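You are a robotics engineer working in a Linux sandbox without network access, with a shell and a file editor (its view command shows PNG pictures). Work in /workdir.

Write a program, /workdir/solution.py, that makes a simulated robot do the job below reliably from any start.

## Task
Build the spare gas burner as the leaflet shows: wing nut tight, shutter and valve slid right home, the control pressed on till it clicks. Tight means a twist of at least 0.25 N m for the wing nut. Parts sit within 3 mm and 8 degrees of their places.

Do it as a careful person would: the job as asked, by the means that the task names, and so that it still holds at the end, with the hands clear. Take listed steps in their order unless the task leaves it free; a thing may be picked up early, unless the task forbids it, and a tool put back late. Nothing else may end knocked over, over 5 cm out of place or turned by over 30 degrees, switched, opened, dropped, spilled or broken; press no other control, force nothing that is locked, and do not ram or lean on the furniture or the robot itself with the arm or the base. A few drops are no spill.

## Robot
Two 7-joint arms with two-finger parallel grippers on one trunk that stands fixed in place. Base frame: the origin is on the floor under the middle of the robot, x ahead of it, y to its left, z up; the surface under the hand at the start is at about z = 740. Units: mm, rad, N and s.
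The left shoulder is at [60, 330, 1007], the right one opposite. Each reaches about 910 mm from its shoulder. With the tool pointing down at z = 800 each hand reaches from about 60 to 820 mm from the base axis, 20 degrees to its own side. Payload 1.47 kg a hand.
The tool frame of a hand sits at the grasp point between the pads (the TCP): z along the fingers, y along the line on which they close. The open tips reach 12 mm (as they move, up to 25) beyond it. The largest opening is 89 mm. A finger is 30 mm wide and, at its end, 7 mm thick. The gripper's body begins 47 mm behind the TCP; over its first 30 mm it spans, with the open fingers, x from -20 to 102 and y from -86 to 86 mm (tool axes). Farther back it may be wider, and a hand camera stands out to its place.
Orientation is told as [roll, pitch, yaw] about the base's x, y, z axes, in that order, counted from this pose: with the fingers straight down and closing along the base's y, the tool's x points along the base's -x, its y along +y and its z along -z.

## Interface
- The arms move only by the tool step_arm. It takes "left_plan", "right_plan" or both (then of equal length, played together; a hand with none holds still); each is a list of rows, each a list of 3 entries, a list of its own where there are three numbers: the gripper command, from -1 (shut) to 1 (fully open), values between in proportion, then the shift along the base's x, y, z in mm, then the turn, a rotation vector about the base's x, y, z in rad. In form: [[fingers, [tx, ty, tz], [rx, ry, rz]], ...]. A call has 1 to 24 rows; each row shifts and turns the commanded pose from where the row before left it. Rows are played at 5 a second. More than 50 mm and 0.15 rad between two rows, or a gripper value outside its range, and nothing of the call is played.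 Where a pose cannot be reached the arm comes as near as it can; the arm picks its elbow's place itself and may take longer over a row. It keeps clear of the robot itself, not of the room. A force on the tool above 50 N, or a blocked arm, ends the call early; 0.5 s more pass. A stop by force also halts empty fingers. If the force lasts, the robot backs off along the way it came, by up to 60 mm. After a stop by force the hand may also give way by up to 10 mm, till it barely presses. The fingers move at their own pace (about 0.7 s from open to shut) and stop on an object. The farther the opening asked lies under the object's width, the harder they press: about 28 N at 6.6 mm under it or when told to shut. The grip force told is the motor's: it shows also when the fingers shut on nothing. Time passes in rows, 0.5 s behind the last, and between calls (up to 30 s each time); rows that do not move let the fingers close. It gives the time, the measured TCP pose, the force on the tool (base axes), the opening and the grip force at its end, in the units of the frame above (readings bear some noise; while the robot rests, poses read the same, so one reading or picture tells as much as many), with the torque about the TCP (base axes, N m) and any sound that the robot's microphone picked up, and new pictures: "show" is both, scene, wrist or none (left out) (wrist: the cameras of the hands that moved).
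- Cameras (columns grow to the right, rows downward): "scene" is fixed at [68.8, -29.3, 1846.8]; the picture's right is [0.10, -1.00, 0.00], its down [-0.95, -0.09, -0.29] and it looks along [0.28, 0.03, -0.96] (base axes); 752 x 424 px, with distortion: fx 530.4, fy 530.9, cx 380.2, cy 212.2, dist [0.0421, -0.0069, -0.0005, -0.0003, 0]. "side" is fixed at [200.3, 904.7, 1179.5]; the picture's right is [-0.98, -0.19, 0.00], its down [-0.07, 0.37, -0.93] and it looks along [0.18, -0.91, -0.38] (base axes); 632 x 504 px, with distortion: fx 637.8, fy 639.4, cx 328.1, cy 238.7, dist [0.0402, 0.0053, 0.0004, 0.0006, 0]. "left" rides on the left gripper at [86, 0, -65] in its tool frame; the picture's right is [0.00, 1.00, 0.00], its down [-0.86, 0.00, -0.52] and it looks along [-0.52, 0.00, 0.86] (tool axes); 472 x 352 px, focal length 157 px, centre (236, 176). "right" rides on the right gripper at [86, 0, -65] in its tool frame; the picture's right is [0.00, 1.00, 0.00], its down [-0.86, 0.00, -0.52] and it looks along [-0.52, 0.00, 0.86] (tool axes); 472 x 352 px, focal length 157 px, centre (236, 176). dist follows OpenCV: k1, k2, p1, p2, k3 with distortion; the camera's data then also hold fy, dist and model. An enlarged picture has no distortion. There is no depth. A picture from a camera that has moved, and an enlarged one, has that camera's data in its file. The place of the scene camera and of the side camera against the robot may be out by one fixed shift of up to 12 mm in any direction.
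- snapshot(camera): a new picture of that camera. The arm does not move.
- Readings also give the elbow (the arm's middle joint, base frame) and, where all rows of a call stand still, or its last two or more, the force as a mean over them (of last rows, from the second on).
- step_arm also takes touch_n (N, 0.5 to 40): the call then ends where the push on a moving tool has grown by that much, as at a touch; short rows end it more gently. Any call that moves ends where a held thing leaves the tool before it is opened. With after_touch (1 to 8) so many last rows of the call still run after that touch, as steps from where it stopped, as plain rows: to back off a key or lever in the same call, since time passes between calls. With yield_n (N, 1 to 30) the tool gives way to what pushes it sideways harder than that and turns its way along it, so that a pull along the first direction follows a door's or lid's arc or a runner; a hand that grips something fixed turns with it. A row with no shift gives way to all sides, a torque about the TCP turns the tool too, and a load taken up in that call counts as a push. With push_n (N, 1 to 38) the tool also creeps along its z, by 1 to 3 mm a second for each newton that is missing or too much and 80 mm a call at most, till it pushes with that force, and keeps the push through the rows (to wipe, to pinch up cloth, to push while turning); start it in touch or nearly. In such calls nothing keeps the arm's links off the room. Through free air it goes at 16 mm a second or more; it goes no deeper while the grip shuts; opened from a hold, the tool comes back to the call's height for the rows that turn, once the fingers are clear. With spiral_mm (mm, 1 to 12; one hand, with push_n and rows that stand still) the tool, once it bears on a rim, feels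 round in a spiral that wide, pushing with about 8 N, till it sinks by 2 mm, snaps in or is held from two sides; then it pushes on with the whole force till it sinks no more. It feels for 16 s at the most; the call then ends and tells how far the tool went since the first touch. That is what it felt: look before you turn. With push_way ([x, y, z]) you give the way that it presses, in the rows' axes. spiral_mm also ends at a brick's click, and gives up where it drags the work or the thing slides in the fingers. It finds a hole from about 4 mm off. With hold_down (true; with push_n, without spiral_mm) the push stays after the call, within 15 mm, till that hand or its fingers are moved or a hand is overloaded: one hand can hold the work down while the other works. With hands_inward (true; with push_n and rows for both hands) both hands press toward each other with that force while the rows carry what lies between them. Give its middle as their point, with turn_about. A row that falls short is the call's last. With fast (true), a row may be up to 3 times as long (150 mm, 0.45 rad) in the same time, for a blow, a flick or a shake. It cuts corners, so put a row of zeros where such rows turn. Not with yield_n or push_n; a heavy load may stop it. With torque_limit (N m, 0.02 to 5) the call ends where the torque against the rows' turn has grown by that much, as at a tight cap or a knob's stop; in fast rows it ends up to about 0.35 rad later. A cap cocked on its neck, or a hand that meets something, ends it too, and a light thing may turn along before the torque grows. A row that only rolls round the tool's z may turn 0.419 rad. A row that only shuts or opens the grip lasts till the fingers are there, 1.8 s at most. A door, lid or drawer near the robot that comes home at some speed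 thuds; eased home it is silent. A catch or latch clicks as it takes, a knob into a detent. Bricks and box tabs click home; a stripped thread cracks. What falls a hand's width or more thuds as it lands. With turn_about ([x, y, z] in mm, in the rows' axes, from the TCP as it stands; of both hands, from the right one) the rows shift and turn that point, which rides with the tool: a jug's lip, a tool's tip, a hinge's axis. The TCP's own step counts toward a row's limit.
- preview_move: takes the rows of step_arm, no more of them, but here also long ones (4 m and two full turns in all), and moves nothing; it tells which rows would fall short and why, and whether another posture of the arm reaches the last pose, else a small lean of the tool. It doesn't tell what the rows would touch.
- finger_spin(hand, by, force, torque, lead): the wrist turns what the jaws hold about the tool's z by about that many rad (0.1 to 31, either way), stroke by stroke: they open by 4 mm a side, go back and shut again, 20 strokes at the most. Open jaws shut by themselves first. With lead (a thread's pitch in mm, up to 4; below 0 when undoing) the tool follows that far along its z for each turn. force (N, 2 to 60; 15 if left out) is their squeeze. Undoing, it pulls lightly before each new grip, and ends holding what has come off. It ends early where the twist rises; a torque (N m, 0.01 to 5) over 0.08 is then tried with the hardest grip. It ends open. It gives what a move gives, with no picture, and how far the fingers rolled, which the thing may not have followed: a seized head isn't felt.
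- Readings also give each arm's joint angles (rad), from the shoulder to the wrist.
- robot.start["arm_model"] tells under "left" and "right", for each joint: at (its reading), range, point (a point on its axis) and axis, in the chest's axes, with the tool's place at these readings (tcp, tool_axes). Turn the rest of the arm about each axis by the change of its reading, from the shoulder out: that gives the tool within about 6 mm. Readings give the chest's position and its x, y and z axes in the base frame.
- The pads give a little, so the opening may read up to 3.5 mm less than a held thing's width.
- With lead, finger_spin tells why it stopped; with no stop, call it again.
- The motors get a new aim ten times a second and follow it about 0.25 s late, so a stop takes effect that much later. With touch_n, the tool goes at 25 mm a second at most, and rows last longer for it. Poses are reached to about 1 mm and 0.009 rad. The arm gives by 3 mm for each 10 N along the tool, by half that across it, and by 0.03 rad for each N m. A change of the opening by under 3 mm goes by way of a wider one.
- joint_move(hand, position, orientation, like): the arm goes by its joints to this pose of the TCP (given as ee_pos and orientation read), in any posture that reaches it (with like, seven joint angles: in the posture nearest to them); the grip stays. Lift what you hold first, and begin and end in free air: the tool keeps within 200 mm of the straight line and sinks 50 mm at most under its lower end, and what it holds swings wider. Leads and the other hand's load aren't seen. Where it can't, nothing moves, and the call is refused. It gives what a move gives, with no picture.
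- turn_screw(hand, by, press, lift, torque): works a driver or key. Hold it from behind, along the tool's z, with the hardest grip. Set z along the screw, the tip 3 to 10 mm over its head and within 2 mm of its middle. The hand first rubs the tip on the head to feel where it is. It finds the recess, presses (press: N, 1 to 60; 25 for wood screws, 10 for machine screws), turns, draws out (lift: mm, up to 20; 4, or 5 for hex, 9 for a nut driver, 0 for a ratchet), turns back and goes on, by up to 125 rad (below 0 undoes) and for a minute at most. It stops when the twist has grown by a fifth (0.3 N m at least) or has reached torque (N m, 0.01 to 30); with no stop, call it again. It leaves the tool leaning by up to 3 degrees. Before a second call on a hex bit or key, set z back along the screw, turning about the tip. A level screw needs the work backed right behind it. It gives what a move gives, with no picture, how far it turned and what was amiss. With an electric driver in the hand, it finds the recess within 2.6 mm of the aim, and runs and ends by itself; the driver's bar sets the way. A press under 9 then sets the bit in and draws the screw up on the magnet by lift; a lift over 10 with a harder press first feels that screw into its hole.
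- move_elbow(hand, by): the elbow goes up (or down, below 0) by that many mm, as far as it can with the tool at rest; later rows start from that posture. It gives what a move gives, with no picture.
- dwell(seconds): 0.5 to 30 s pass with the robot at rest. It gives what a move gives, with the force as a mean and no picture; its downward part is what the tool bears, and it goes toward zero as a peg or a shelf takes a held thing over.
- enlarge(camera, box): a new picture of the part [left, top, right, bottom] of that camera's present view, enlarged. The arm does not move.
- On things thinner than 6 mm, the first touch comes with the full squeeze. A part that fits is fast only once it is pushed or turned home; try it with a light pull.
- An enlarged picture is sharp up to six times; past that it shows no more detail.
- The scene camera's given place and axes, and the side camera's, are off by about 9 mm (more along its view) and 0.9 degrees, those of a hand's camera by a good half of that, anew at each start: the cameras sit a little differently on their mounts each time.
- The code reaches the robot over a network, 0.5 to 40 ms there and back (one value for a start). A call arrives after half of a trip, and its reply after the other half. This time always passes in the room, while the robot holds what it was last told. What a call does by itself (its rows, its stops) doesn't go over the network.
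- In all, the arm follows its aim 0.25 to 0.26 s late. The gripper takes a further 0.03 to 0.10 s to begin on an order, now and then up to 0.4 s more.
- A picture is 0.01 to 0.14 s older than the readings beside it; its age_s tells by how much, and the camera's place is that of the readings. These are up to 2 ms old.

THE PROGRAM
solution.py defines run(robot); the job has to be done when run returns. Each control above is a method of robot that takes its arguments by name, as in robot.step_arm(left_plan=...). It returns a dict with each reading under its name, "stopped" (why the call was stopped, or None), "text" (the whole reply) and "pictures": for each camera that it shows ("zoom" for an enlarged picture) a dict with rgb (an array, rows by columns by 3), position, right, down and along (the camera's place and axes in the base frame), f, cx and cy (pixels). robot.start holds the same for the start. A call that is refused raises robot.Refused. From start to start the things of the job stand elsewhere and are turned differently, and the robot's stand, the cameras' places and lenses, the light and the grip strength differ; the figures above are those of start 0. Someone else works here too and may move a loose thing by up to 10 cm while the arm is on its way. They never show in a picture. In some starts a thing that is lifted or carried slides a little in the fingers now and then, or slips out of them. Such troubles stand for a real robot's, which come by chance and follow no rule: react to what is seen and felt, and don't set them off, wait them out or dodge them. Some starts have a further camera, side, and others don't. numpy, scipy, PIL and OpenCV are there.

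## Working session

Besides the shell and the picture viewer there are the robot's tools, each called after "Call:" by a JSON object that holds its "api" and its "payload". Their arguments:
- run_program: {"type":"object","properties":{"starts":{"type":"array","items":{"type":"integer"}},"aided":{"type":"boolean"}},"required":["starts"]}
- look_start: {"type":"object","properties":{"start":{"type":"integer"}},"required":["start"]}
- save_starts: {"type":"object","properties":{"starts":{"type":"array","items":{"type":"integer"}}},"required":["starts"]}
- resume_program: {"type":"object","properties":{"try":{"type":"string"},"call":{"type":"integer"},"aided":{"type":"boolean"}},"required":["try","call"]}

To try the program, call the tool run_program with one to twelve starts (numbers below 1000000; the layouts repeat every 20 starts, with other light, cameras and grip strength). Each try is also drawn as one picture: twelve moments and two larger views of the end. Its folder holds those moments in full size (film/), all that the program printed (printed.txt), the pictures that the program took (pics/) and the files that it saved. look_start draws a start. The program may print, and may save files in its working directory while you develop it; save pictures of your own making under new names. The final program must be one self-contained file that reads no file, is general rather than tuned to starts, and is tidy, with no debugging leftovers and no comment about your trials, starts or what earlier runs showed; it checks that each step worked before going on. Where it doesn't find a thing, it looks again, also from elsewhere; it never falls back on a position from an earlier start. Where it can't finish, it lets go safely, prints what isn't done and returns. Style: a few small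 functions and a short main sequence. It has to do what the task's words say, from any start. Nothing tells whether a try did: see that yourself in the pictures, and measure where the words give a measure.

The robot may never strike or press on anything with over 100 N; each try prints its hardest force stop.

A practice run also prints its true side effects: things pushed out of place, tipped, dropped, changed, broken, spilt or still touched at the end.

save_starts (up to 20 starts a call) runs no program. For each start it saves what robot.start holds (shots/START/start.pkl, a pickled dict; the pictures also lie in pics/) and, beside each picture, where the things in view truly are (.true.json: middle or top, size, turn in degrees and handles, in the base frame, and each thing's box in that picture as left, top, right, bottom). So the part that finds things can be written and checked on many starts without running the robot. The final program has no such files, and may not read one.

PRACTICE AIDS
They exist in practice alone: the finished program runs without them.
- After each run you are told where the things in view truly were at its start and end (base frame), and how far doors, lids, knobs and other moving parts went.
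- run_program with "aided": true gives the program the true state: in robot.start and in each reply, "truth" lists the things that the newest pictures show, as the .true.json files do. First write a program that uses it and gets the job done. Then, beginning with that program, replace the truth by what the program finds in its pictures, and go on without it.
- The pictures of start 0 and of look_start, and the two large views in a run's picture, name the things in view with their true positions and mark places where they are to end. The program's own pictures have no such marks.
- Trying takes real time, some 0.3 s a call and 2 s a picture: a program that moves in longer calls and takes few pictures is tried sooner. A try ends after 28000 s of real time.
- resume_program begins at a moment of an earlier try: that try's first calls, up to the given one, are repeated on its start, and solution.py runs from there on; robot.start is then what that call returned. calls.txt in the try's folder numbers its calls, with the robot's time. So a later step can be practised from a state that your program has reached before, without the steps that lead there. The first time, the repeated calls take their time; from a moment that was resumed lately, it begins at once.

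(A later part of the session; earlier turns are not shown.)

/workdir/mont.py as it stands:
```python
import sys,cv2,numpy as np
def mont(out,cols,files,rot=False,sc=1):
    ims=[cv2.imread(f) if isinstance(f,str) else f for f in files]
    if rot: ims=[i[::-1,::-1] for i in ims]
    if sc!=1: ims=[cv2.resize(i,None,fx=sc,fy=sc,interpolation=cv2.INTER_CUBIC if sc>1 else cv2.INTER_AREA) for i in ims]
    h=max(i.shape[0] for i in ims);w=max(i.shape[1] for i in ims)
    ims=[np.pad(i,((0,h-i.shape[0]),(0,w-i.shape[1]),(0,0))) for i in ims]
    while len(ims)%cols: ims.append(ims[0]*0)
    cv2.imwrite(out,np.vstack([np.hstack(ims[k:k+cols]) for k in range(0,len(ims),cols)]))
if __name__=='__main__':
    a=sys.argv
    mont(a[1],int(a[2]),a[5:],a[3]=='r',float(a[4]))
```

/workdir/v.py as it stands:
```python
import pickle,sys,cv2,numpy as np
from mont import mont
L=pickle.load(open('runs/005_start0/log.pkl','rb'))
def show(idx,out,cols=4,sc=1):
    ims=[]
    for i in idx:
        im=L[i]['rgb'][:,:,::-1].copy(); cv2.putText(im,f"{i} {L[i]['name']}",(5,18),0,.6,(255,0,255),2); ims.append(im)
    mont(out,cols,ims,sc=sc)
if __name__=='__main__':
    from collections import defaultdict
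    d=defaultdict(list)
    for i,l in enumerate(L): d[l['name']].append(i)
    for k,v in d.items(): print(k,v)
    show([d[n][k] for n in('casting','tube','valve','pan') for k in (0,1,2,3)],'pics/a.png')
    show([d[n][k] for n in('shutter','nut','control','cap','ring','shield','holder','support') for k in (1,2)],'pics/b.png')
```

View /workdir/pics/a.png

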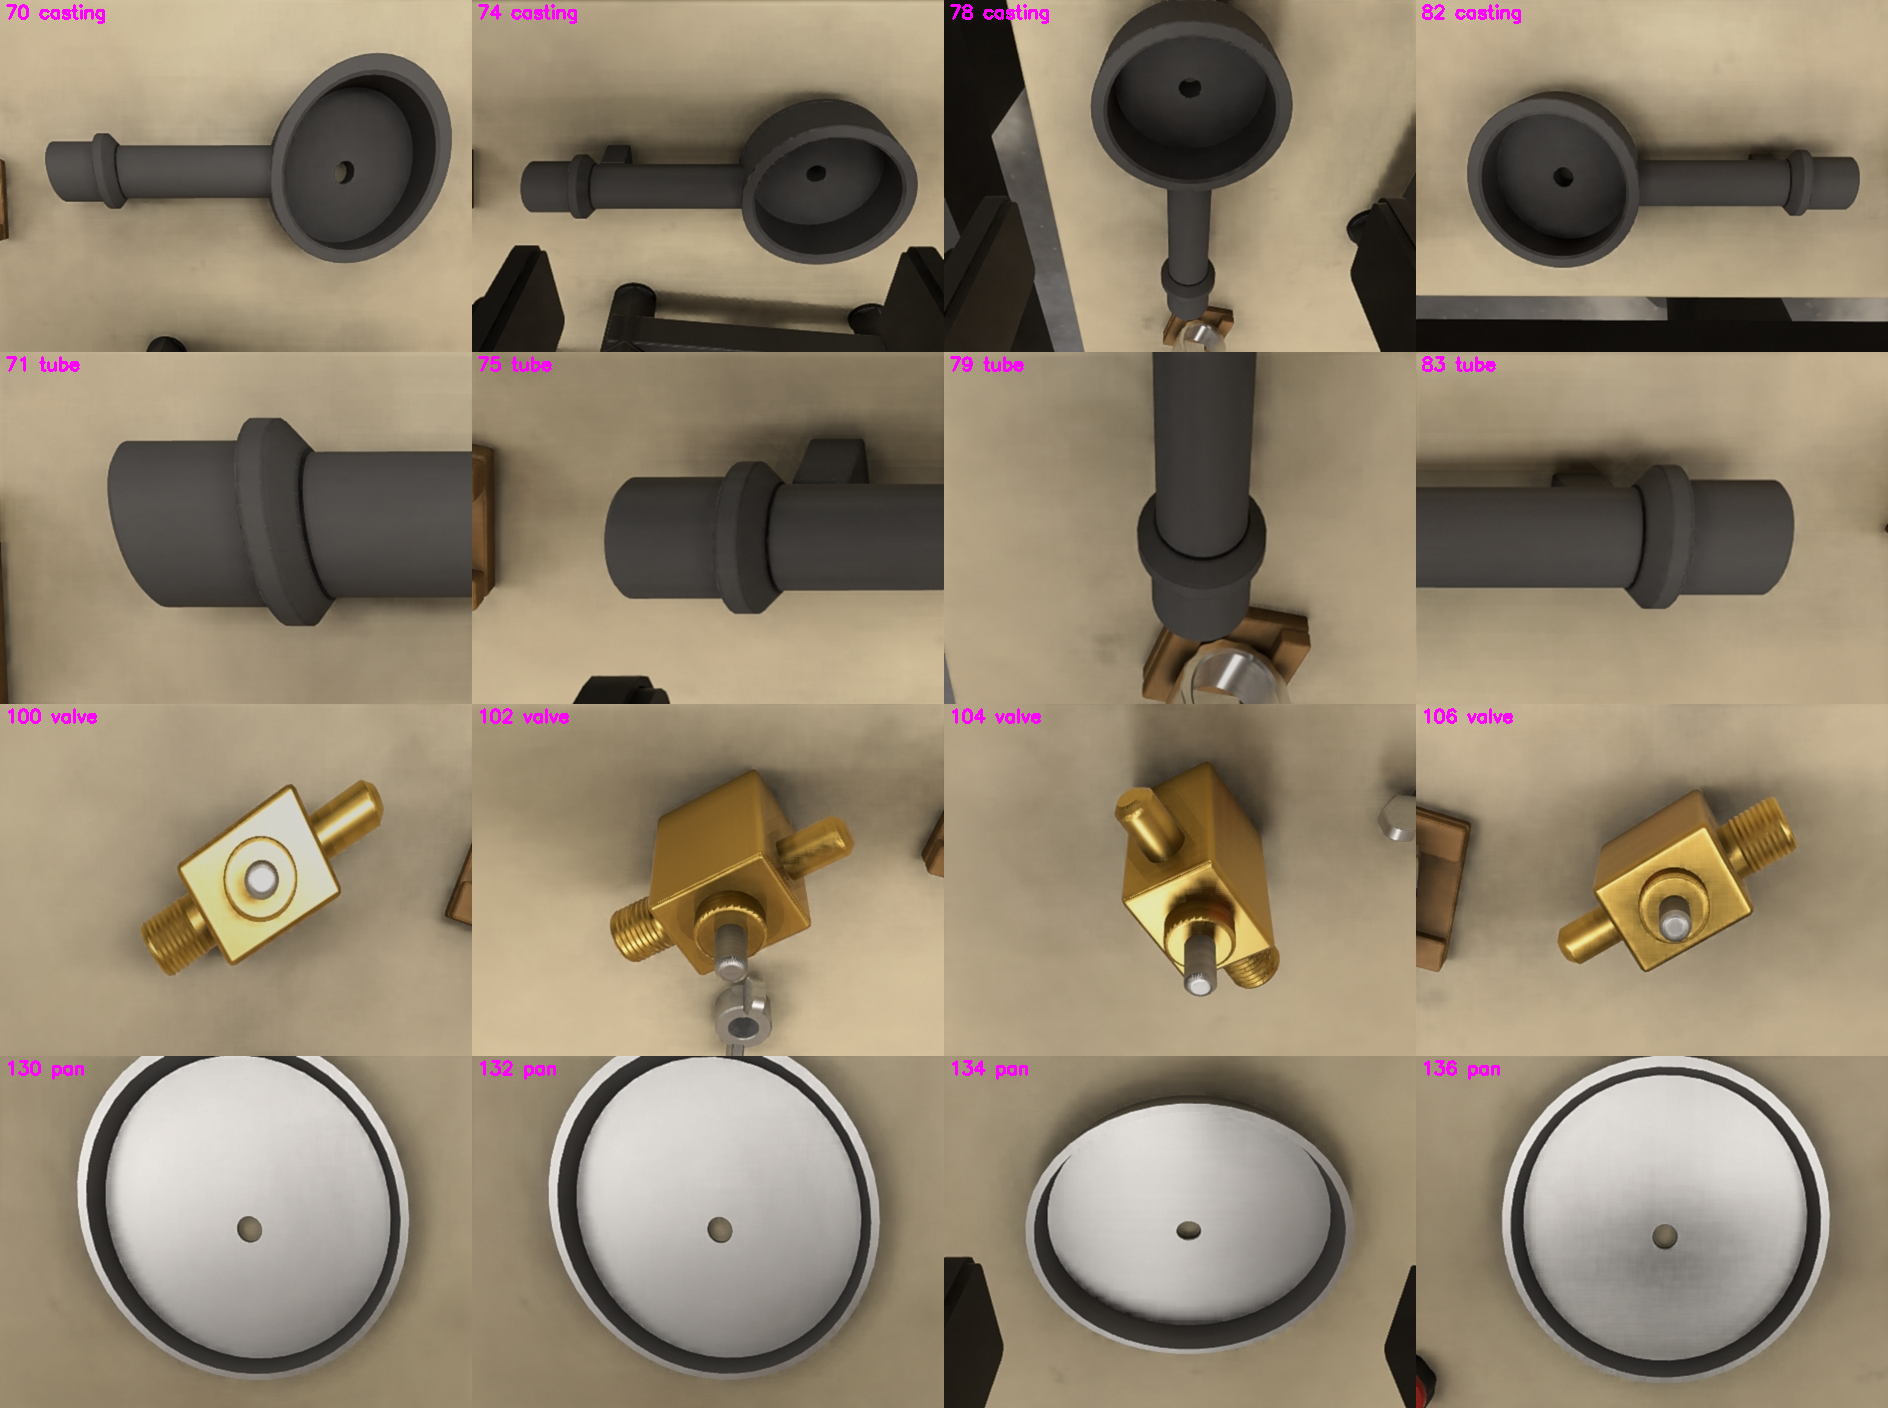

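View /workdir/pics/b.png

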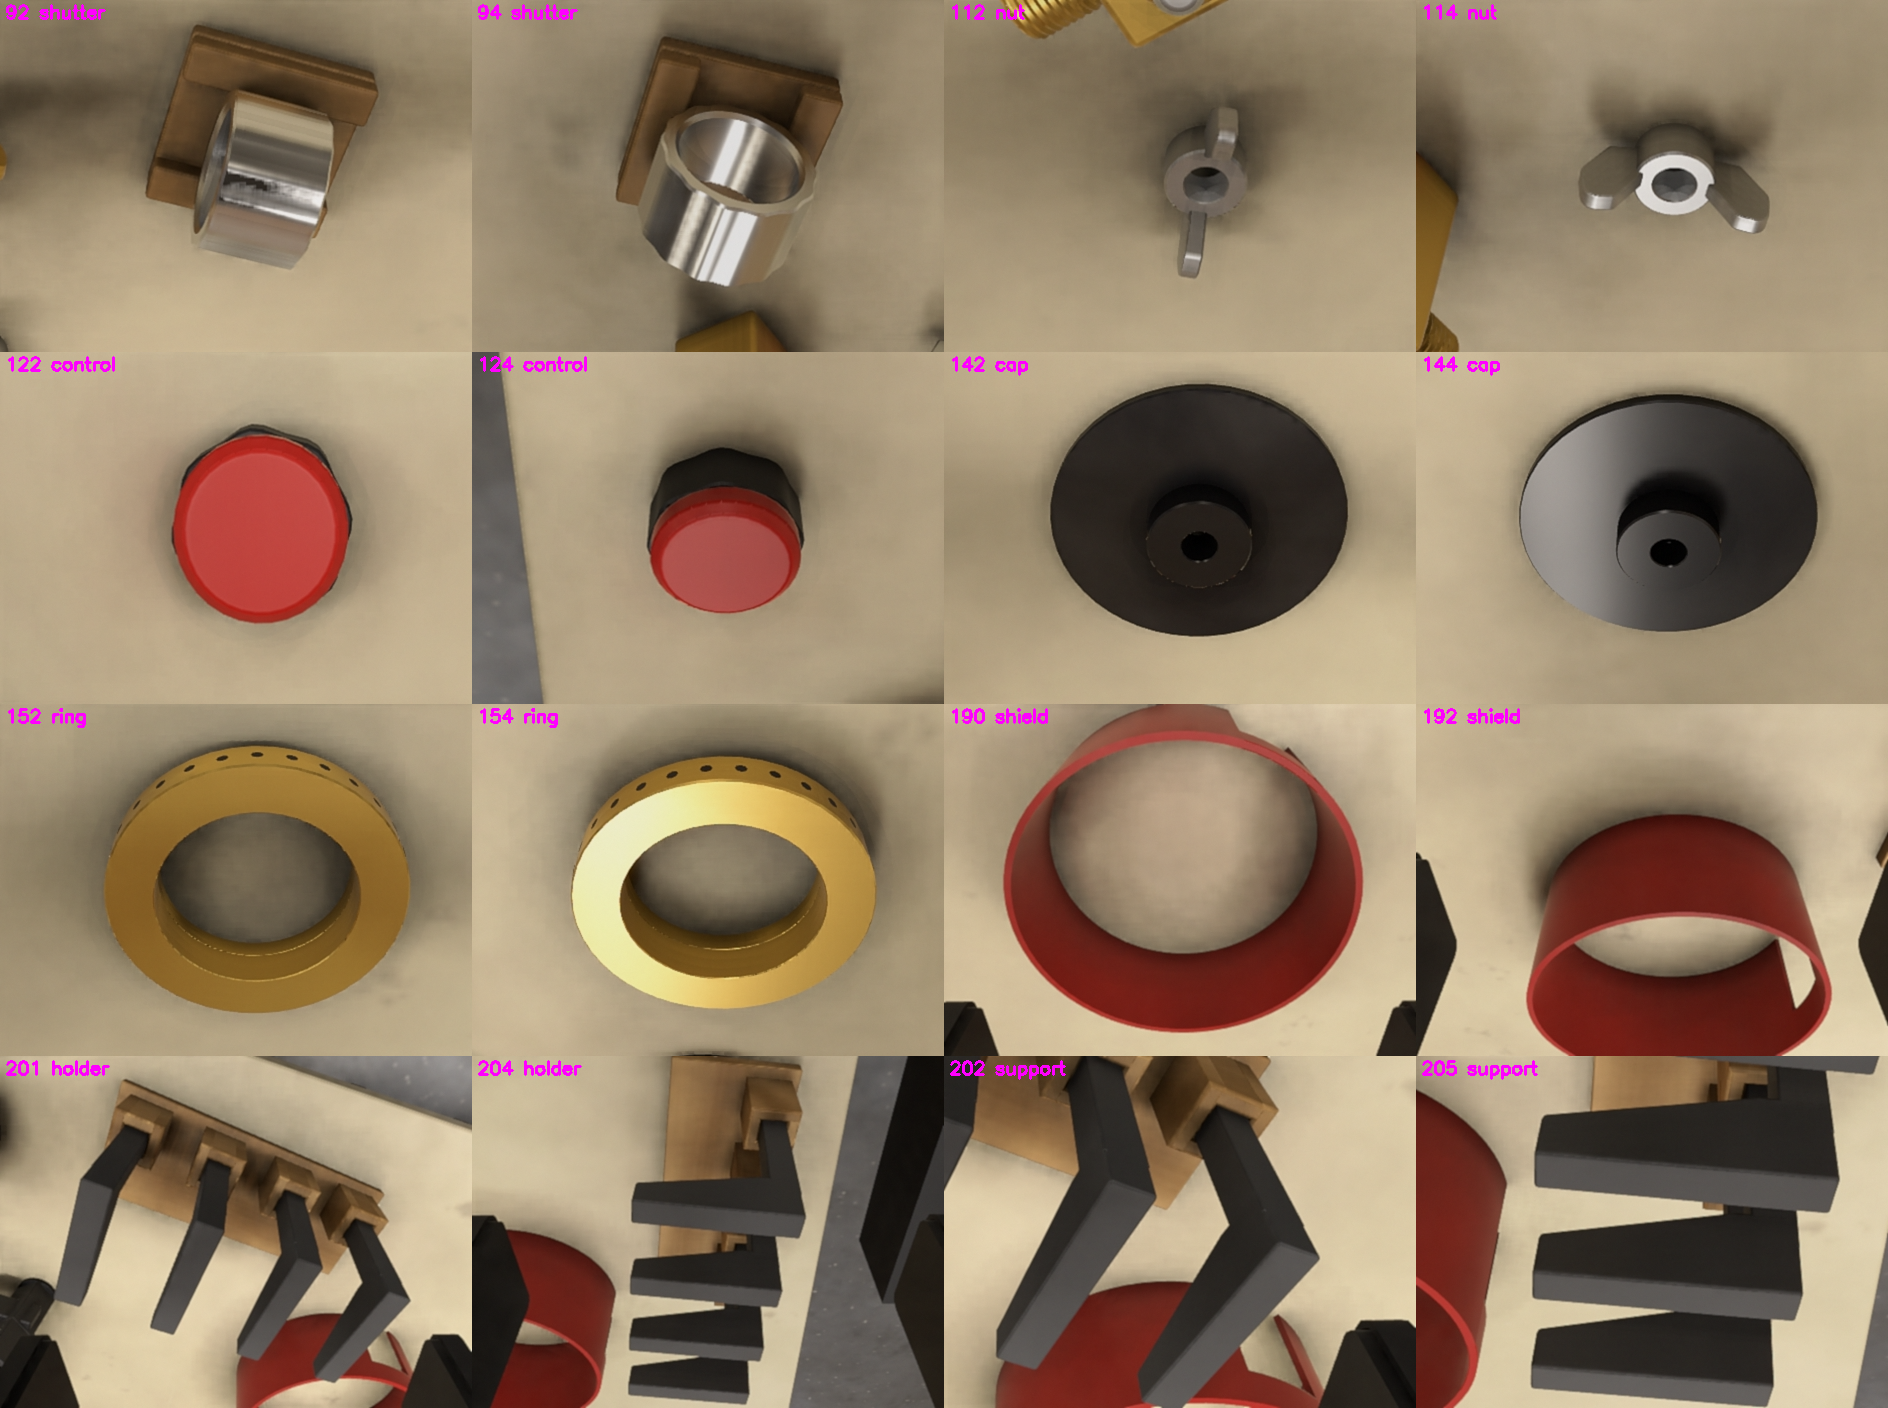

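```bash
cd /workdir; cat > he.py <<'E'
from v import *
from scipy.optimize import least_squares
from scipy.spatial.transform import Rotation as Rot
import itertools
sift=cv2.SIFT_create(contrastThreshold=.02)
def cam(l,x):
    A=np.c_[l['right'],l['down'],l['along']]
    return l['position']+A@x[:3],A@Rot.from_rotvec(x[3:6]).as_matrix()
def rays(l,uv,x):
    c,A=cam(l,x); d=np.c_[(uv[:,0]+x[7]-l['cx'])/l['f']/(1+x[6]),(uv[:,1]+x[7]-l['cy'])/l['f']/(1+x[6]),np.ones(len(uv))]@A.T
    return c,d/np.linalg.norm(d,axis=1)[:,None]
out={}
for h in('right','left'):
    ids=[i for i,l in enumerate(L) if l['hand']==h and l['name'] in('st_full','stand','stud','rail','sock','casting','bowl','ring','cap_full','ring_full','holder','shield_full','holder_full')]
    F={}
    for i in ids:
        k,d=sift.detectAndCompute(cv2.cvtColor(L[i]['rgb'],cv2.COLOR_RGB2GRAY),None)
        if len(k)>3:F[i]=(np.array([q.pt for q in k])-.25,d)
    M=[]
    def gap(i,j,a,b,x):
        c1,d1=rays(L[i],a,x);c2,d2=rays(L[j],b,x);n=np.cross(d1,d2);nn=np.linalg.norm(n,axis=1)
        t=np.einsum('ij,ij->i',np.cross(c2-c1,d2),n)/nn**2
        return n@(c2-c1)/nn,c1+d1*t[:,None]
    for i,j in itertools.combinations(F,2):
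        if np.linalg.norm(L[i]['position']-L[j]['position'])<20: continue
        m=[p[0] for p in cv2.BFMatcher().knnMatch(F[i][1],F[j][1],k=2) if p[0].distance<.65*p[1].distance]
        if not m: continue
        a=F[i][0][[q.queryIdx for q in m]];b=F[j][0][[q.trainIdx for q in m]]
        g,P=gap(i,j,a,b,np.zeros(8));ok=(abs(g)<15)&(P[:,2]>720)&(P[:,2]<1010)&(P[:,0]<850)&(np.linalg.norm(P-L[i]['position'],axis=1)>140)
        if ok.sum(): M.append((i,j,a[ok],b[ok]))
    x=np.zeros(8)
    for s in(3,1,.3):
        r=least_squares(lambda x:np.concatenate([gap(*m,x)[0] for m in M]),x,loss='cauchy',f_scale=s,x_scale=[1,1,1,.003,.003,.003,.003,1]);x=r.x
    print(h,len(r.fun),np.round(x,4),np.percentile(abs(r.fun),[25,50,75]))
    out[h]=x
pickle.dump(out,open('he0.pkl','wb'))
for i in(0,7,15,31,159,163):
    l=L[i];p,R=l['pose'];print(R.T@(l['position']-p),R.T@l['along'],R.T@l['right'])
show([1,8,32,64,3,10,26,50,11,12,28,30],'pics/a.png')
E
time python3 he.py
```

```text
right 8151 [-4.196e+00  1.240e-01 -3.539e-01  2.000e-03 -4.000e-04 -2.900e-03
  2.500e-03  5.381e-01] [0.25479421 0.63952991 2.06068528]
left 2907 [ 2.19700e-01 -3.34540e+00  1.23761e+01 -1.17000e-02 -2.70000e-03
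  2.50000e-03 -2.00000e-03  3.99600e-01] [0.22115022 0.52567658 1.23747814]
[ 86.67022649   0.         -64.97347028] [-5.15086768e-01  5.00000000e-04  8.57131887e-01] [1.60079680e-03 1.00000000e+00 3.96799202e-04]
[ 86.39573941   0.15768178 -65.04092057] [-5.14671967e-01  9.47592289e-06  8.57361578e-01] [1.10419551e-03 1.00000059e+00 6.03307356e-04]
[ 86.88795571  -0.33356957 -64.95238166] [-0.51666482 -0.00094648  0.85616977] [6.09293473e-04 1.00008959e+00 1.54976317e-03]
[ 86.71013089  -0.70241208 -64.94328154] [-0.51787947 -0.00105605  0.85550705] [0.00156627 1.00003007 0.00217372]
[ 86.87105209  -0.37399948 -64.27387054] [-5.14986534e-01  6.33400111e-04  8.57131687e-01] [ 9.99598667e-04  1.00000000e+00 -2.01999600e-04]
[ 86.65810811   0.12870768 -64.35375461] [-5.15631093e-01  3.86508272e-04  8.56746822e-01] [1.10679118e-03 1.00000139e+00 3.04415646e-04]
real	0m47.033s
user	0m56.147s
sys	0m1.187s
```

View /workdir/pics/a.png

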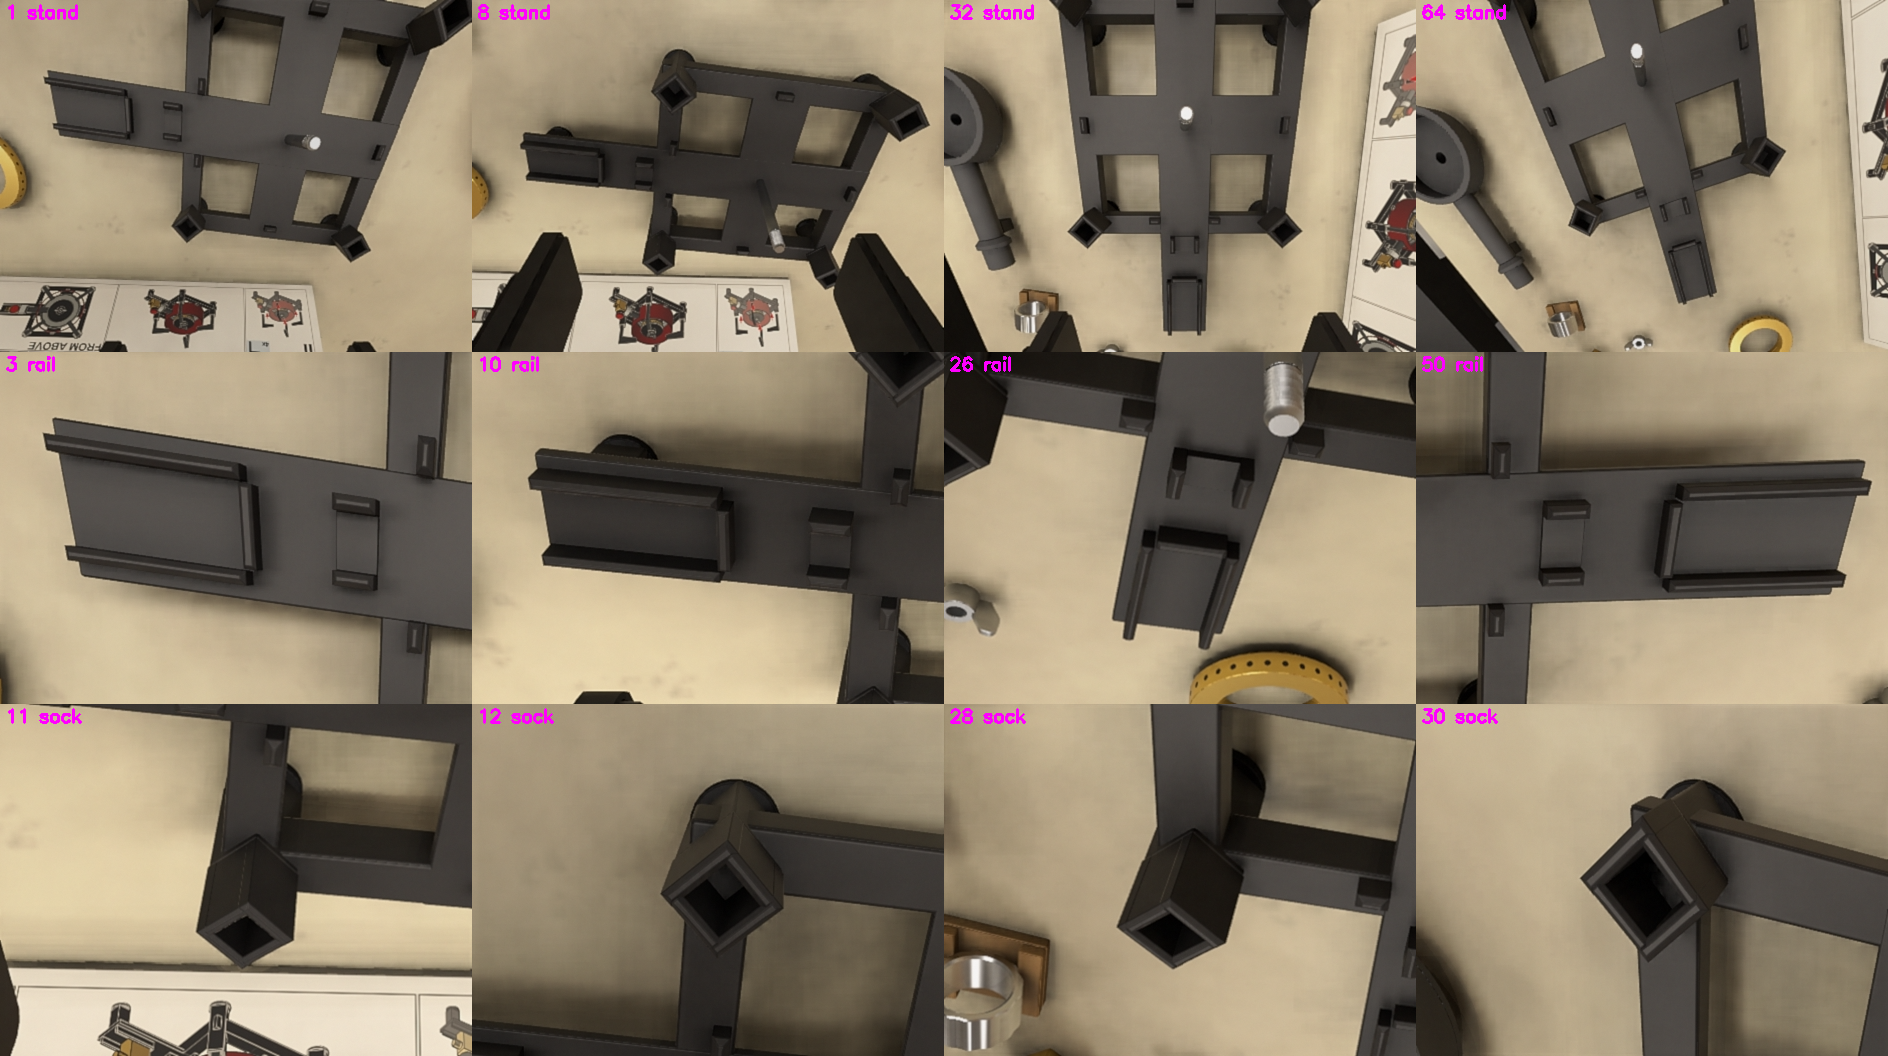

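```bash
cd /workdir; cat > tri.py <<'E'
from v import *
from scipy.spatial.transform import Rotation as Rot
HE=pickle.load(open('he0.pkl','rb'))
def cam(l):
    x=HE[l['hand']];A=np.c_[l['right'],l['down'],l['along']]
    return l['position']+A@x[:3],A@Rot.from_rotvec(x[3:6]).as_matrix()
def rz(a): return Rot.from_euler('z',a,degrees=True).as_matrix()
def tri(obs,o=(0,0,740),yaw=0):
    M=np.zeros((3,3));b=np.zeros(3)
    for i,u,v in obs:
        l=L[i];c,A=cam(l);d=A@[(u%472-l['cx'])/l['f'],(v%352-l['cy'])/l['f'],1];d/=np.linalg.norm(d);P=np.eye(3)-np.outer(d,d);M+=P;b+=P@c
    return np.round(rz(yaw).T@(np.linalg.solve(M,b)-o),1)
def rect(i,o,yaw,z,x0,x1,y0,y1,s,grid=10):
    l=L[i];c,A=cam(l);X,Y=np.meshgrid(np.arange(x0,x1,1/s),np.arange(y1,y0,-1/s))
    P=(np.stack([X,Y,0*X+z],-1)@rz(yaw).T+o-c)@A
    im=cv2.remap(l['rgb'][:,:,::-1],(P[...,0]/P[...,2]*l['f']+l['cx']-.5).astype('f4'),(P[...,1]/P[...,2]*l['f']+l['cy']-.5).astype('f4'),cv2.INTER_CUBIC)
    im=(255*(im/255)**.6).astype('u1');g=im.copy()
    for x in range(x0,x1,grid): cv2.line(g,(int((x-x0)*s),0),(int((x-x0)*s),9999),(255,0,0));cv2.putText(im,str(x),(int((x-x0)*s),12),0,.4,(0,0,255))
    for y in range(y0,y1,grid): cv2.line(g,(0,int((y1-y)*s)),(9999,int((y1-y)*s)),(255,0,0));cv2.putText(im,str(y),(0,int((y1-y)*s)),0,.4,(0,0,255))
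    return cv2.addWeighted(im,.8,g,.2,0)
if __name__=='__main__':
    S=tri([(1,314,143),(32,1186,113),(64,1637,51)]);print(S);S[2]=740
    for n,o in dict(sock=[(1,188,224),(8,658,263),(32,1284,231),(64,1767,157)],sock2=[(8,673,93),(32,1086,231),(64,1584,219)],armc=[(3,55,419),(10,537,451),(26,1113,620)],win=[(1,268,105),(8,740,157),(32,1157,155)],win2=[(1,322,112),(8,797,161),(32,1155,95)],railend=[(3,45,440),(10,530,483),(26,1128,638)],stop=[(3,249,525),(10,723,539),(26,1192,545),(50,1668,540)],post=[(3,355,503),(10,830,523),(26,1173,488),(50,1561,578)],post2=[(3,354,581),(10,827,580),(26,1240,497),(50,1567,511)],floor=[(3,335,540),(50,1585,543),(26,1210,482)],foot=[(12,735,780),(30,1695,780)]).items(): print(n,tri(o,S,-97))
    V=[311,-124,740]
    for n,o in dict(top=[(100,261,879),(102,731,968),(104,1201,986),(106,1676,927)],c=[(100,292,785),(102,762,854),(104,1124,897),(106,1647,970)],c2=[(100,233,965),(104,1262,941),(106,1704,828)],b=[(102,753,769),(104,1140,790)],b2=[(104,1208,762),(106,1603,847)],noz=[(100,375,798),(102,848,833),(104,1133,802),(106,1565,951)],thr=[(100,153,950),(106,1787,820)]).items(): print(n,tri(o,V,-59))
    C=[298,102,740]
    for n,o in dict(hole=[(70,344,172),(74,816,173),(78,1189,88),(82,1563,177)],rim=[(70,361,158),(74,830,196),(78,1191,105),(82,1553,186)],foot=[(75,810,440),(83,1605,474)]).items(): print(n,tri(o,C,-90))
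    print('nut',tri([(112,1205,183),(114,1674,184)],[375,-119,740],-12),tri([(112,1190,266),(114,1752,224)],[375,-119,740],-12),tri([(112,1226,118),(114,1752,224)],[375,-119,740],-12))
    print('cap',tri([(142,1199,546),(144,1668,552)]),'pan',tri([(130,250,1229),(134,1188,1230),(136,1665,1236)]))
    mont('pics/a.png',2,[rect(1,S,-97,42,-100,210,-100,100,3),rect(3,S,-97,49,70,200,-40,40,7),rect(70,C,-90,25,-100,100,-50,50,4.5),rect(100,V,-59,41,-40,40,-20,20,11,5)])
E
python3 tri.py
```

```text
[493.3 120.4 110.3]
sock [80.7 77.8 69.7]
sock2 [ 80.7 -78.9  68.6]
armc [196.1 -21.7  40.8]
win [ 23.9 -22.3  41.5]
win2 [-21.6 -23.4  40.5]
railend [195.5 -15.   49. ]
stop [ 1.351e+02 -1.000e-01  4.660e+01]
post [ 99.8 -11.3  50.5]
post2 [99.7 10.6 51. ]
floor [108.   -0.   41.2]
foot [   6.6  -87.8 -129.6]
top [-0.3 -0.4 59.7]
c [-14.7 -11.3  41.2]
c2 [13.3 10.1 40.6]
b [-13.9 -10.   -1.3]
b2 [-14.4  11.3   2.3]
noz [-30.9  -0.1  31.5]
thr [30.3 -1.4 24.6]
hole [-48.4  -1.   17.3]
rim [-50.2  -2.   35.3]
foot [ 61.2   3.  -16.7]
nut [-0.5  0.2 10.9] [15.   0.4 19. ] [ 3.  -0.4  7.7]
cap [ 515.3 -307.    15.2] pan [ 331.8 -415.9    4.2]
```

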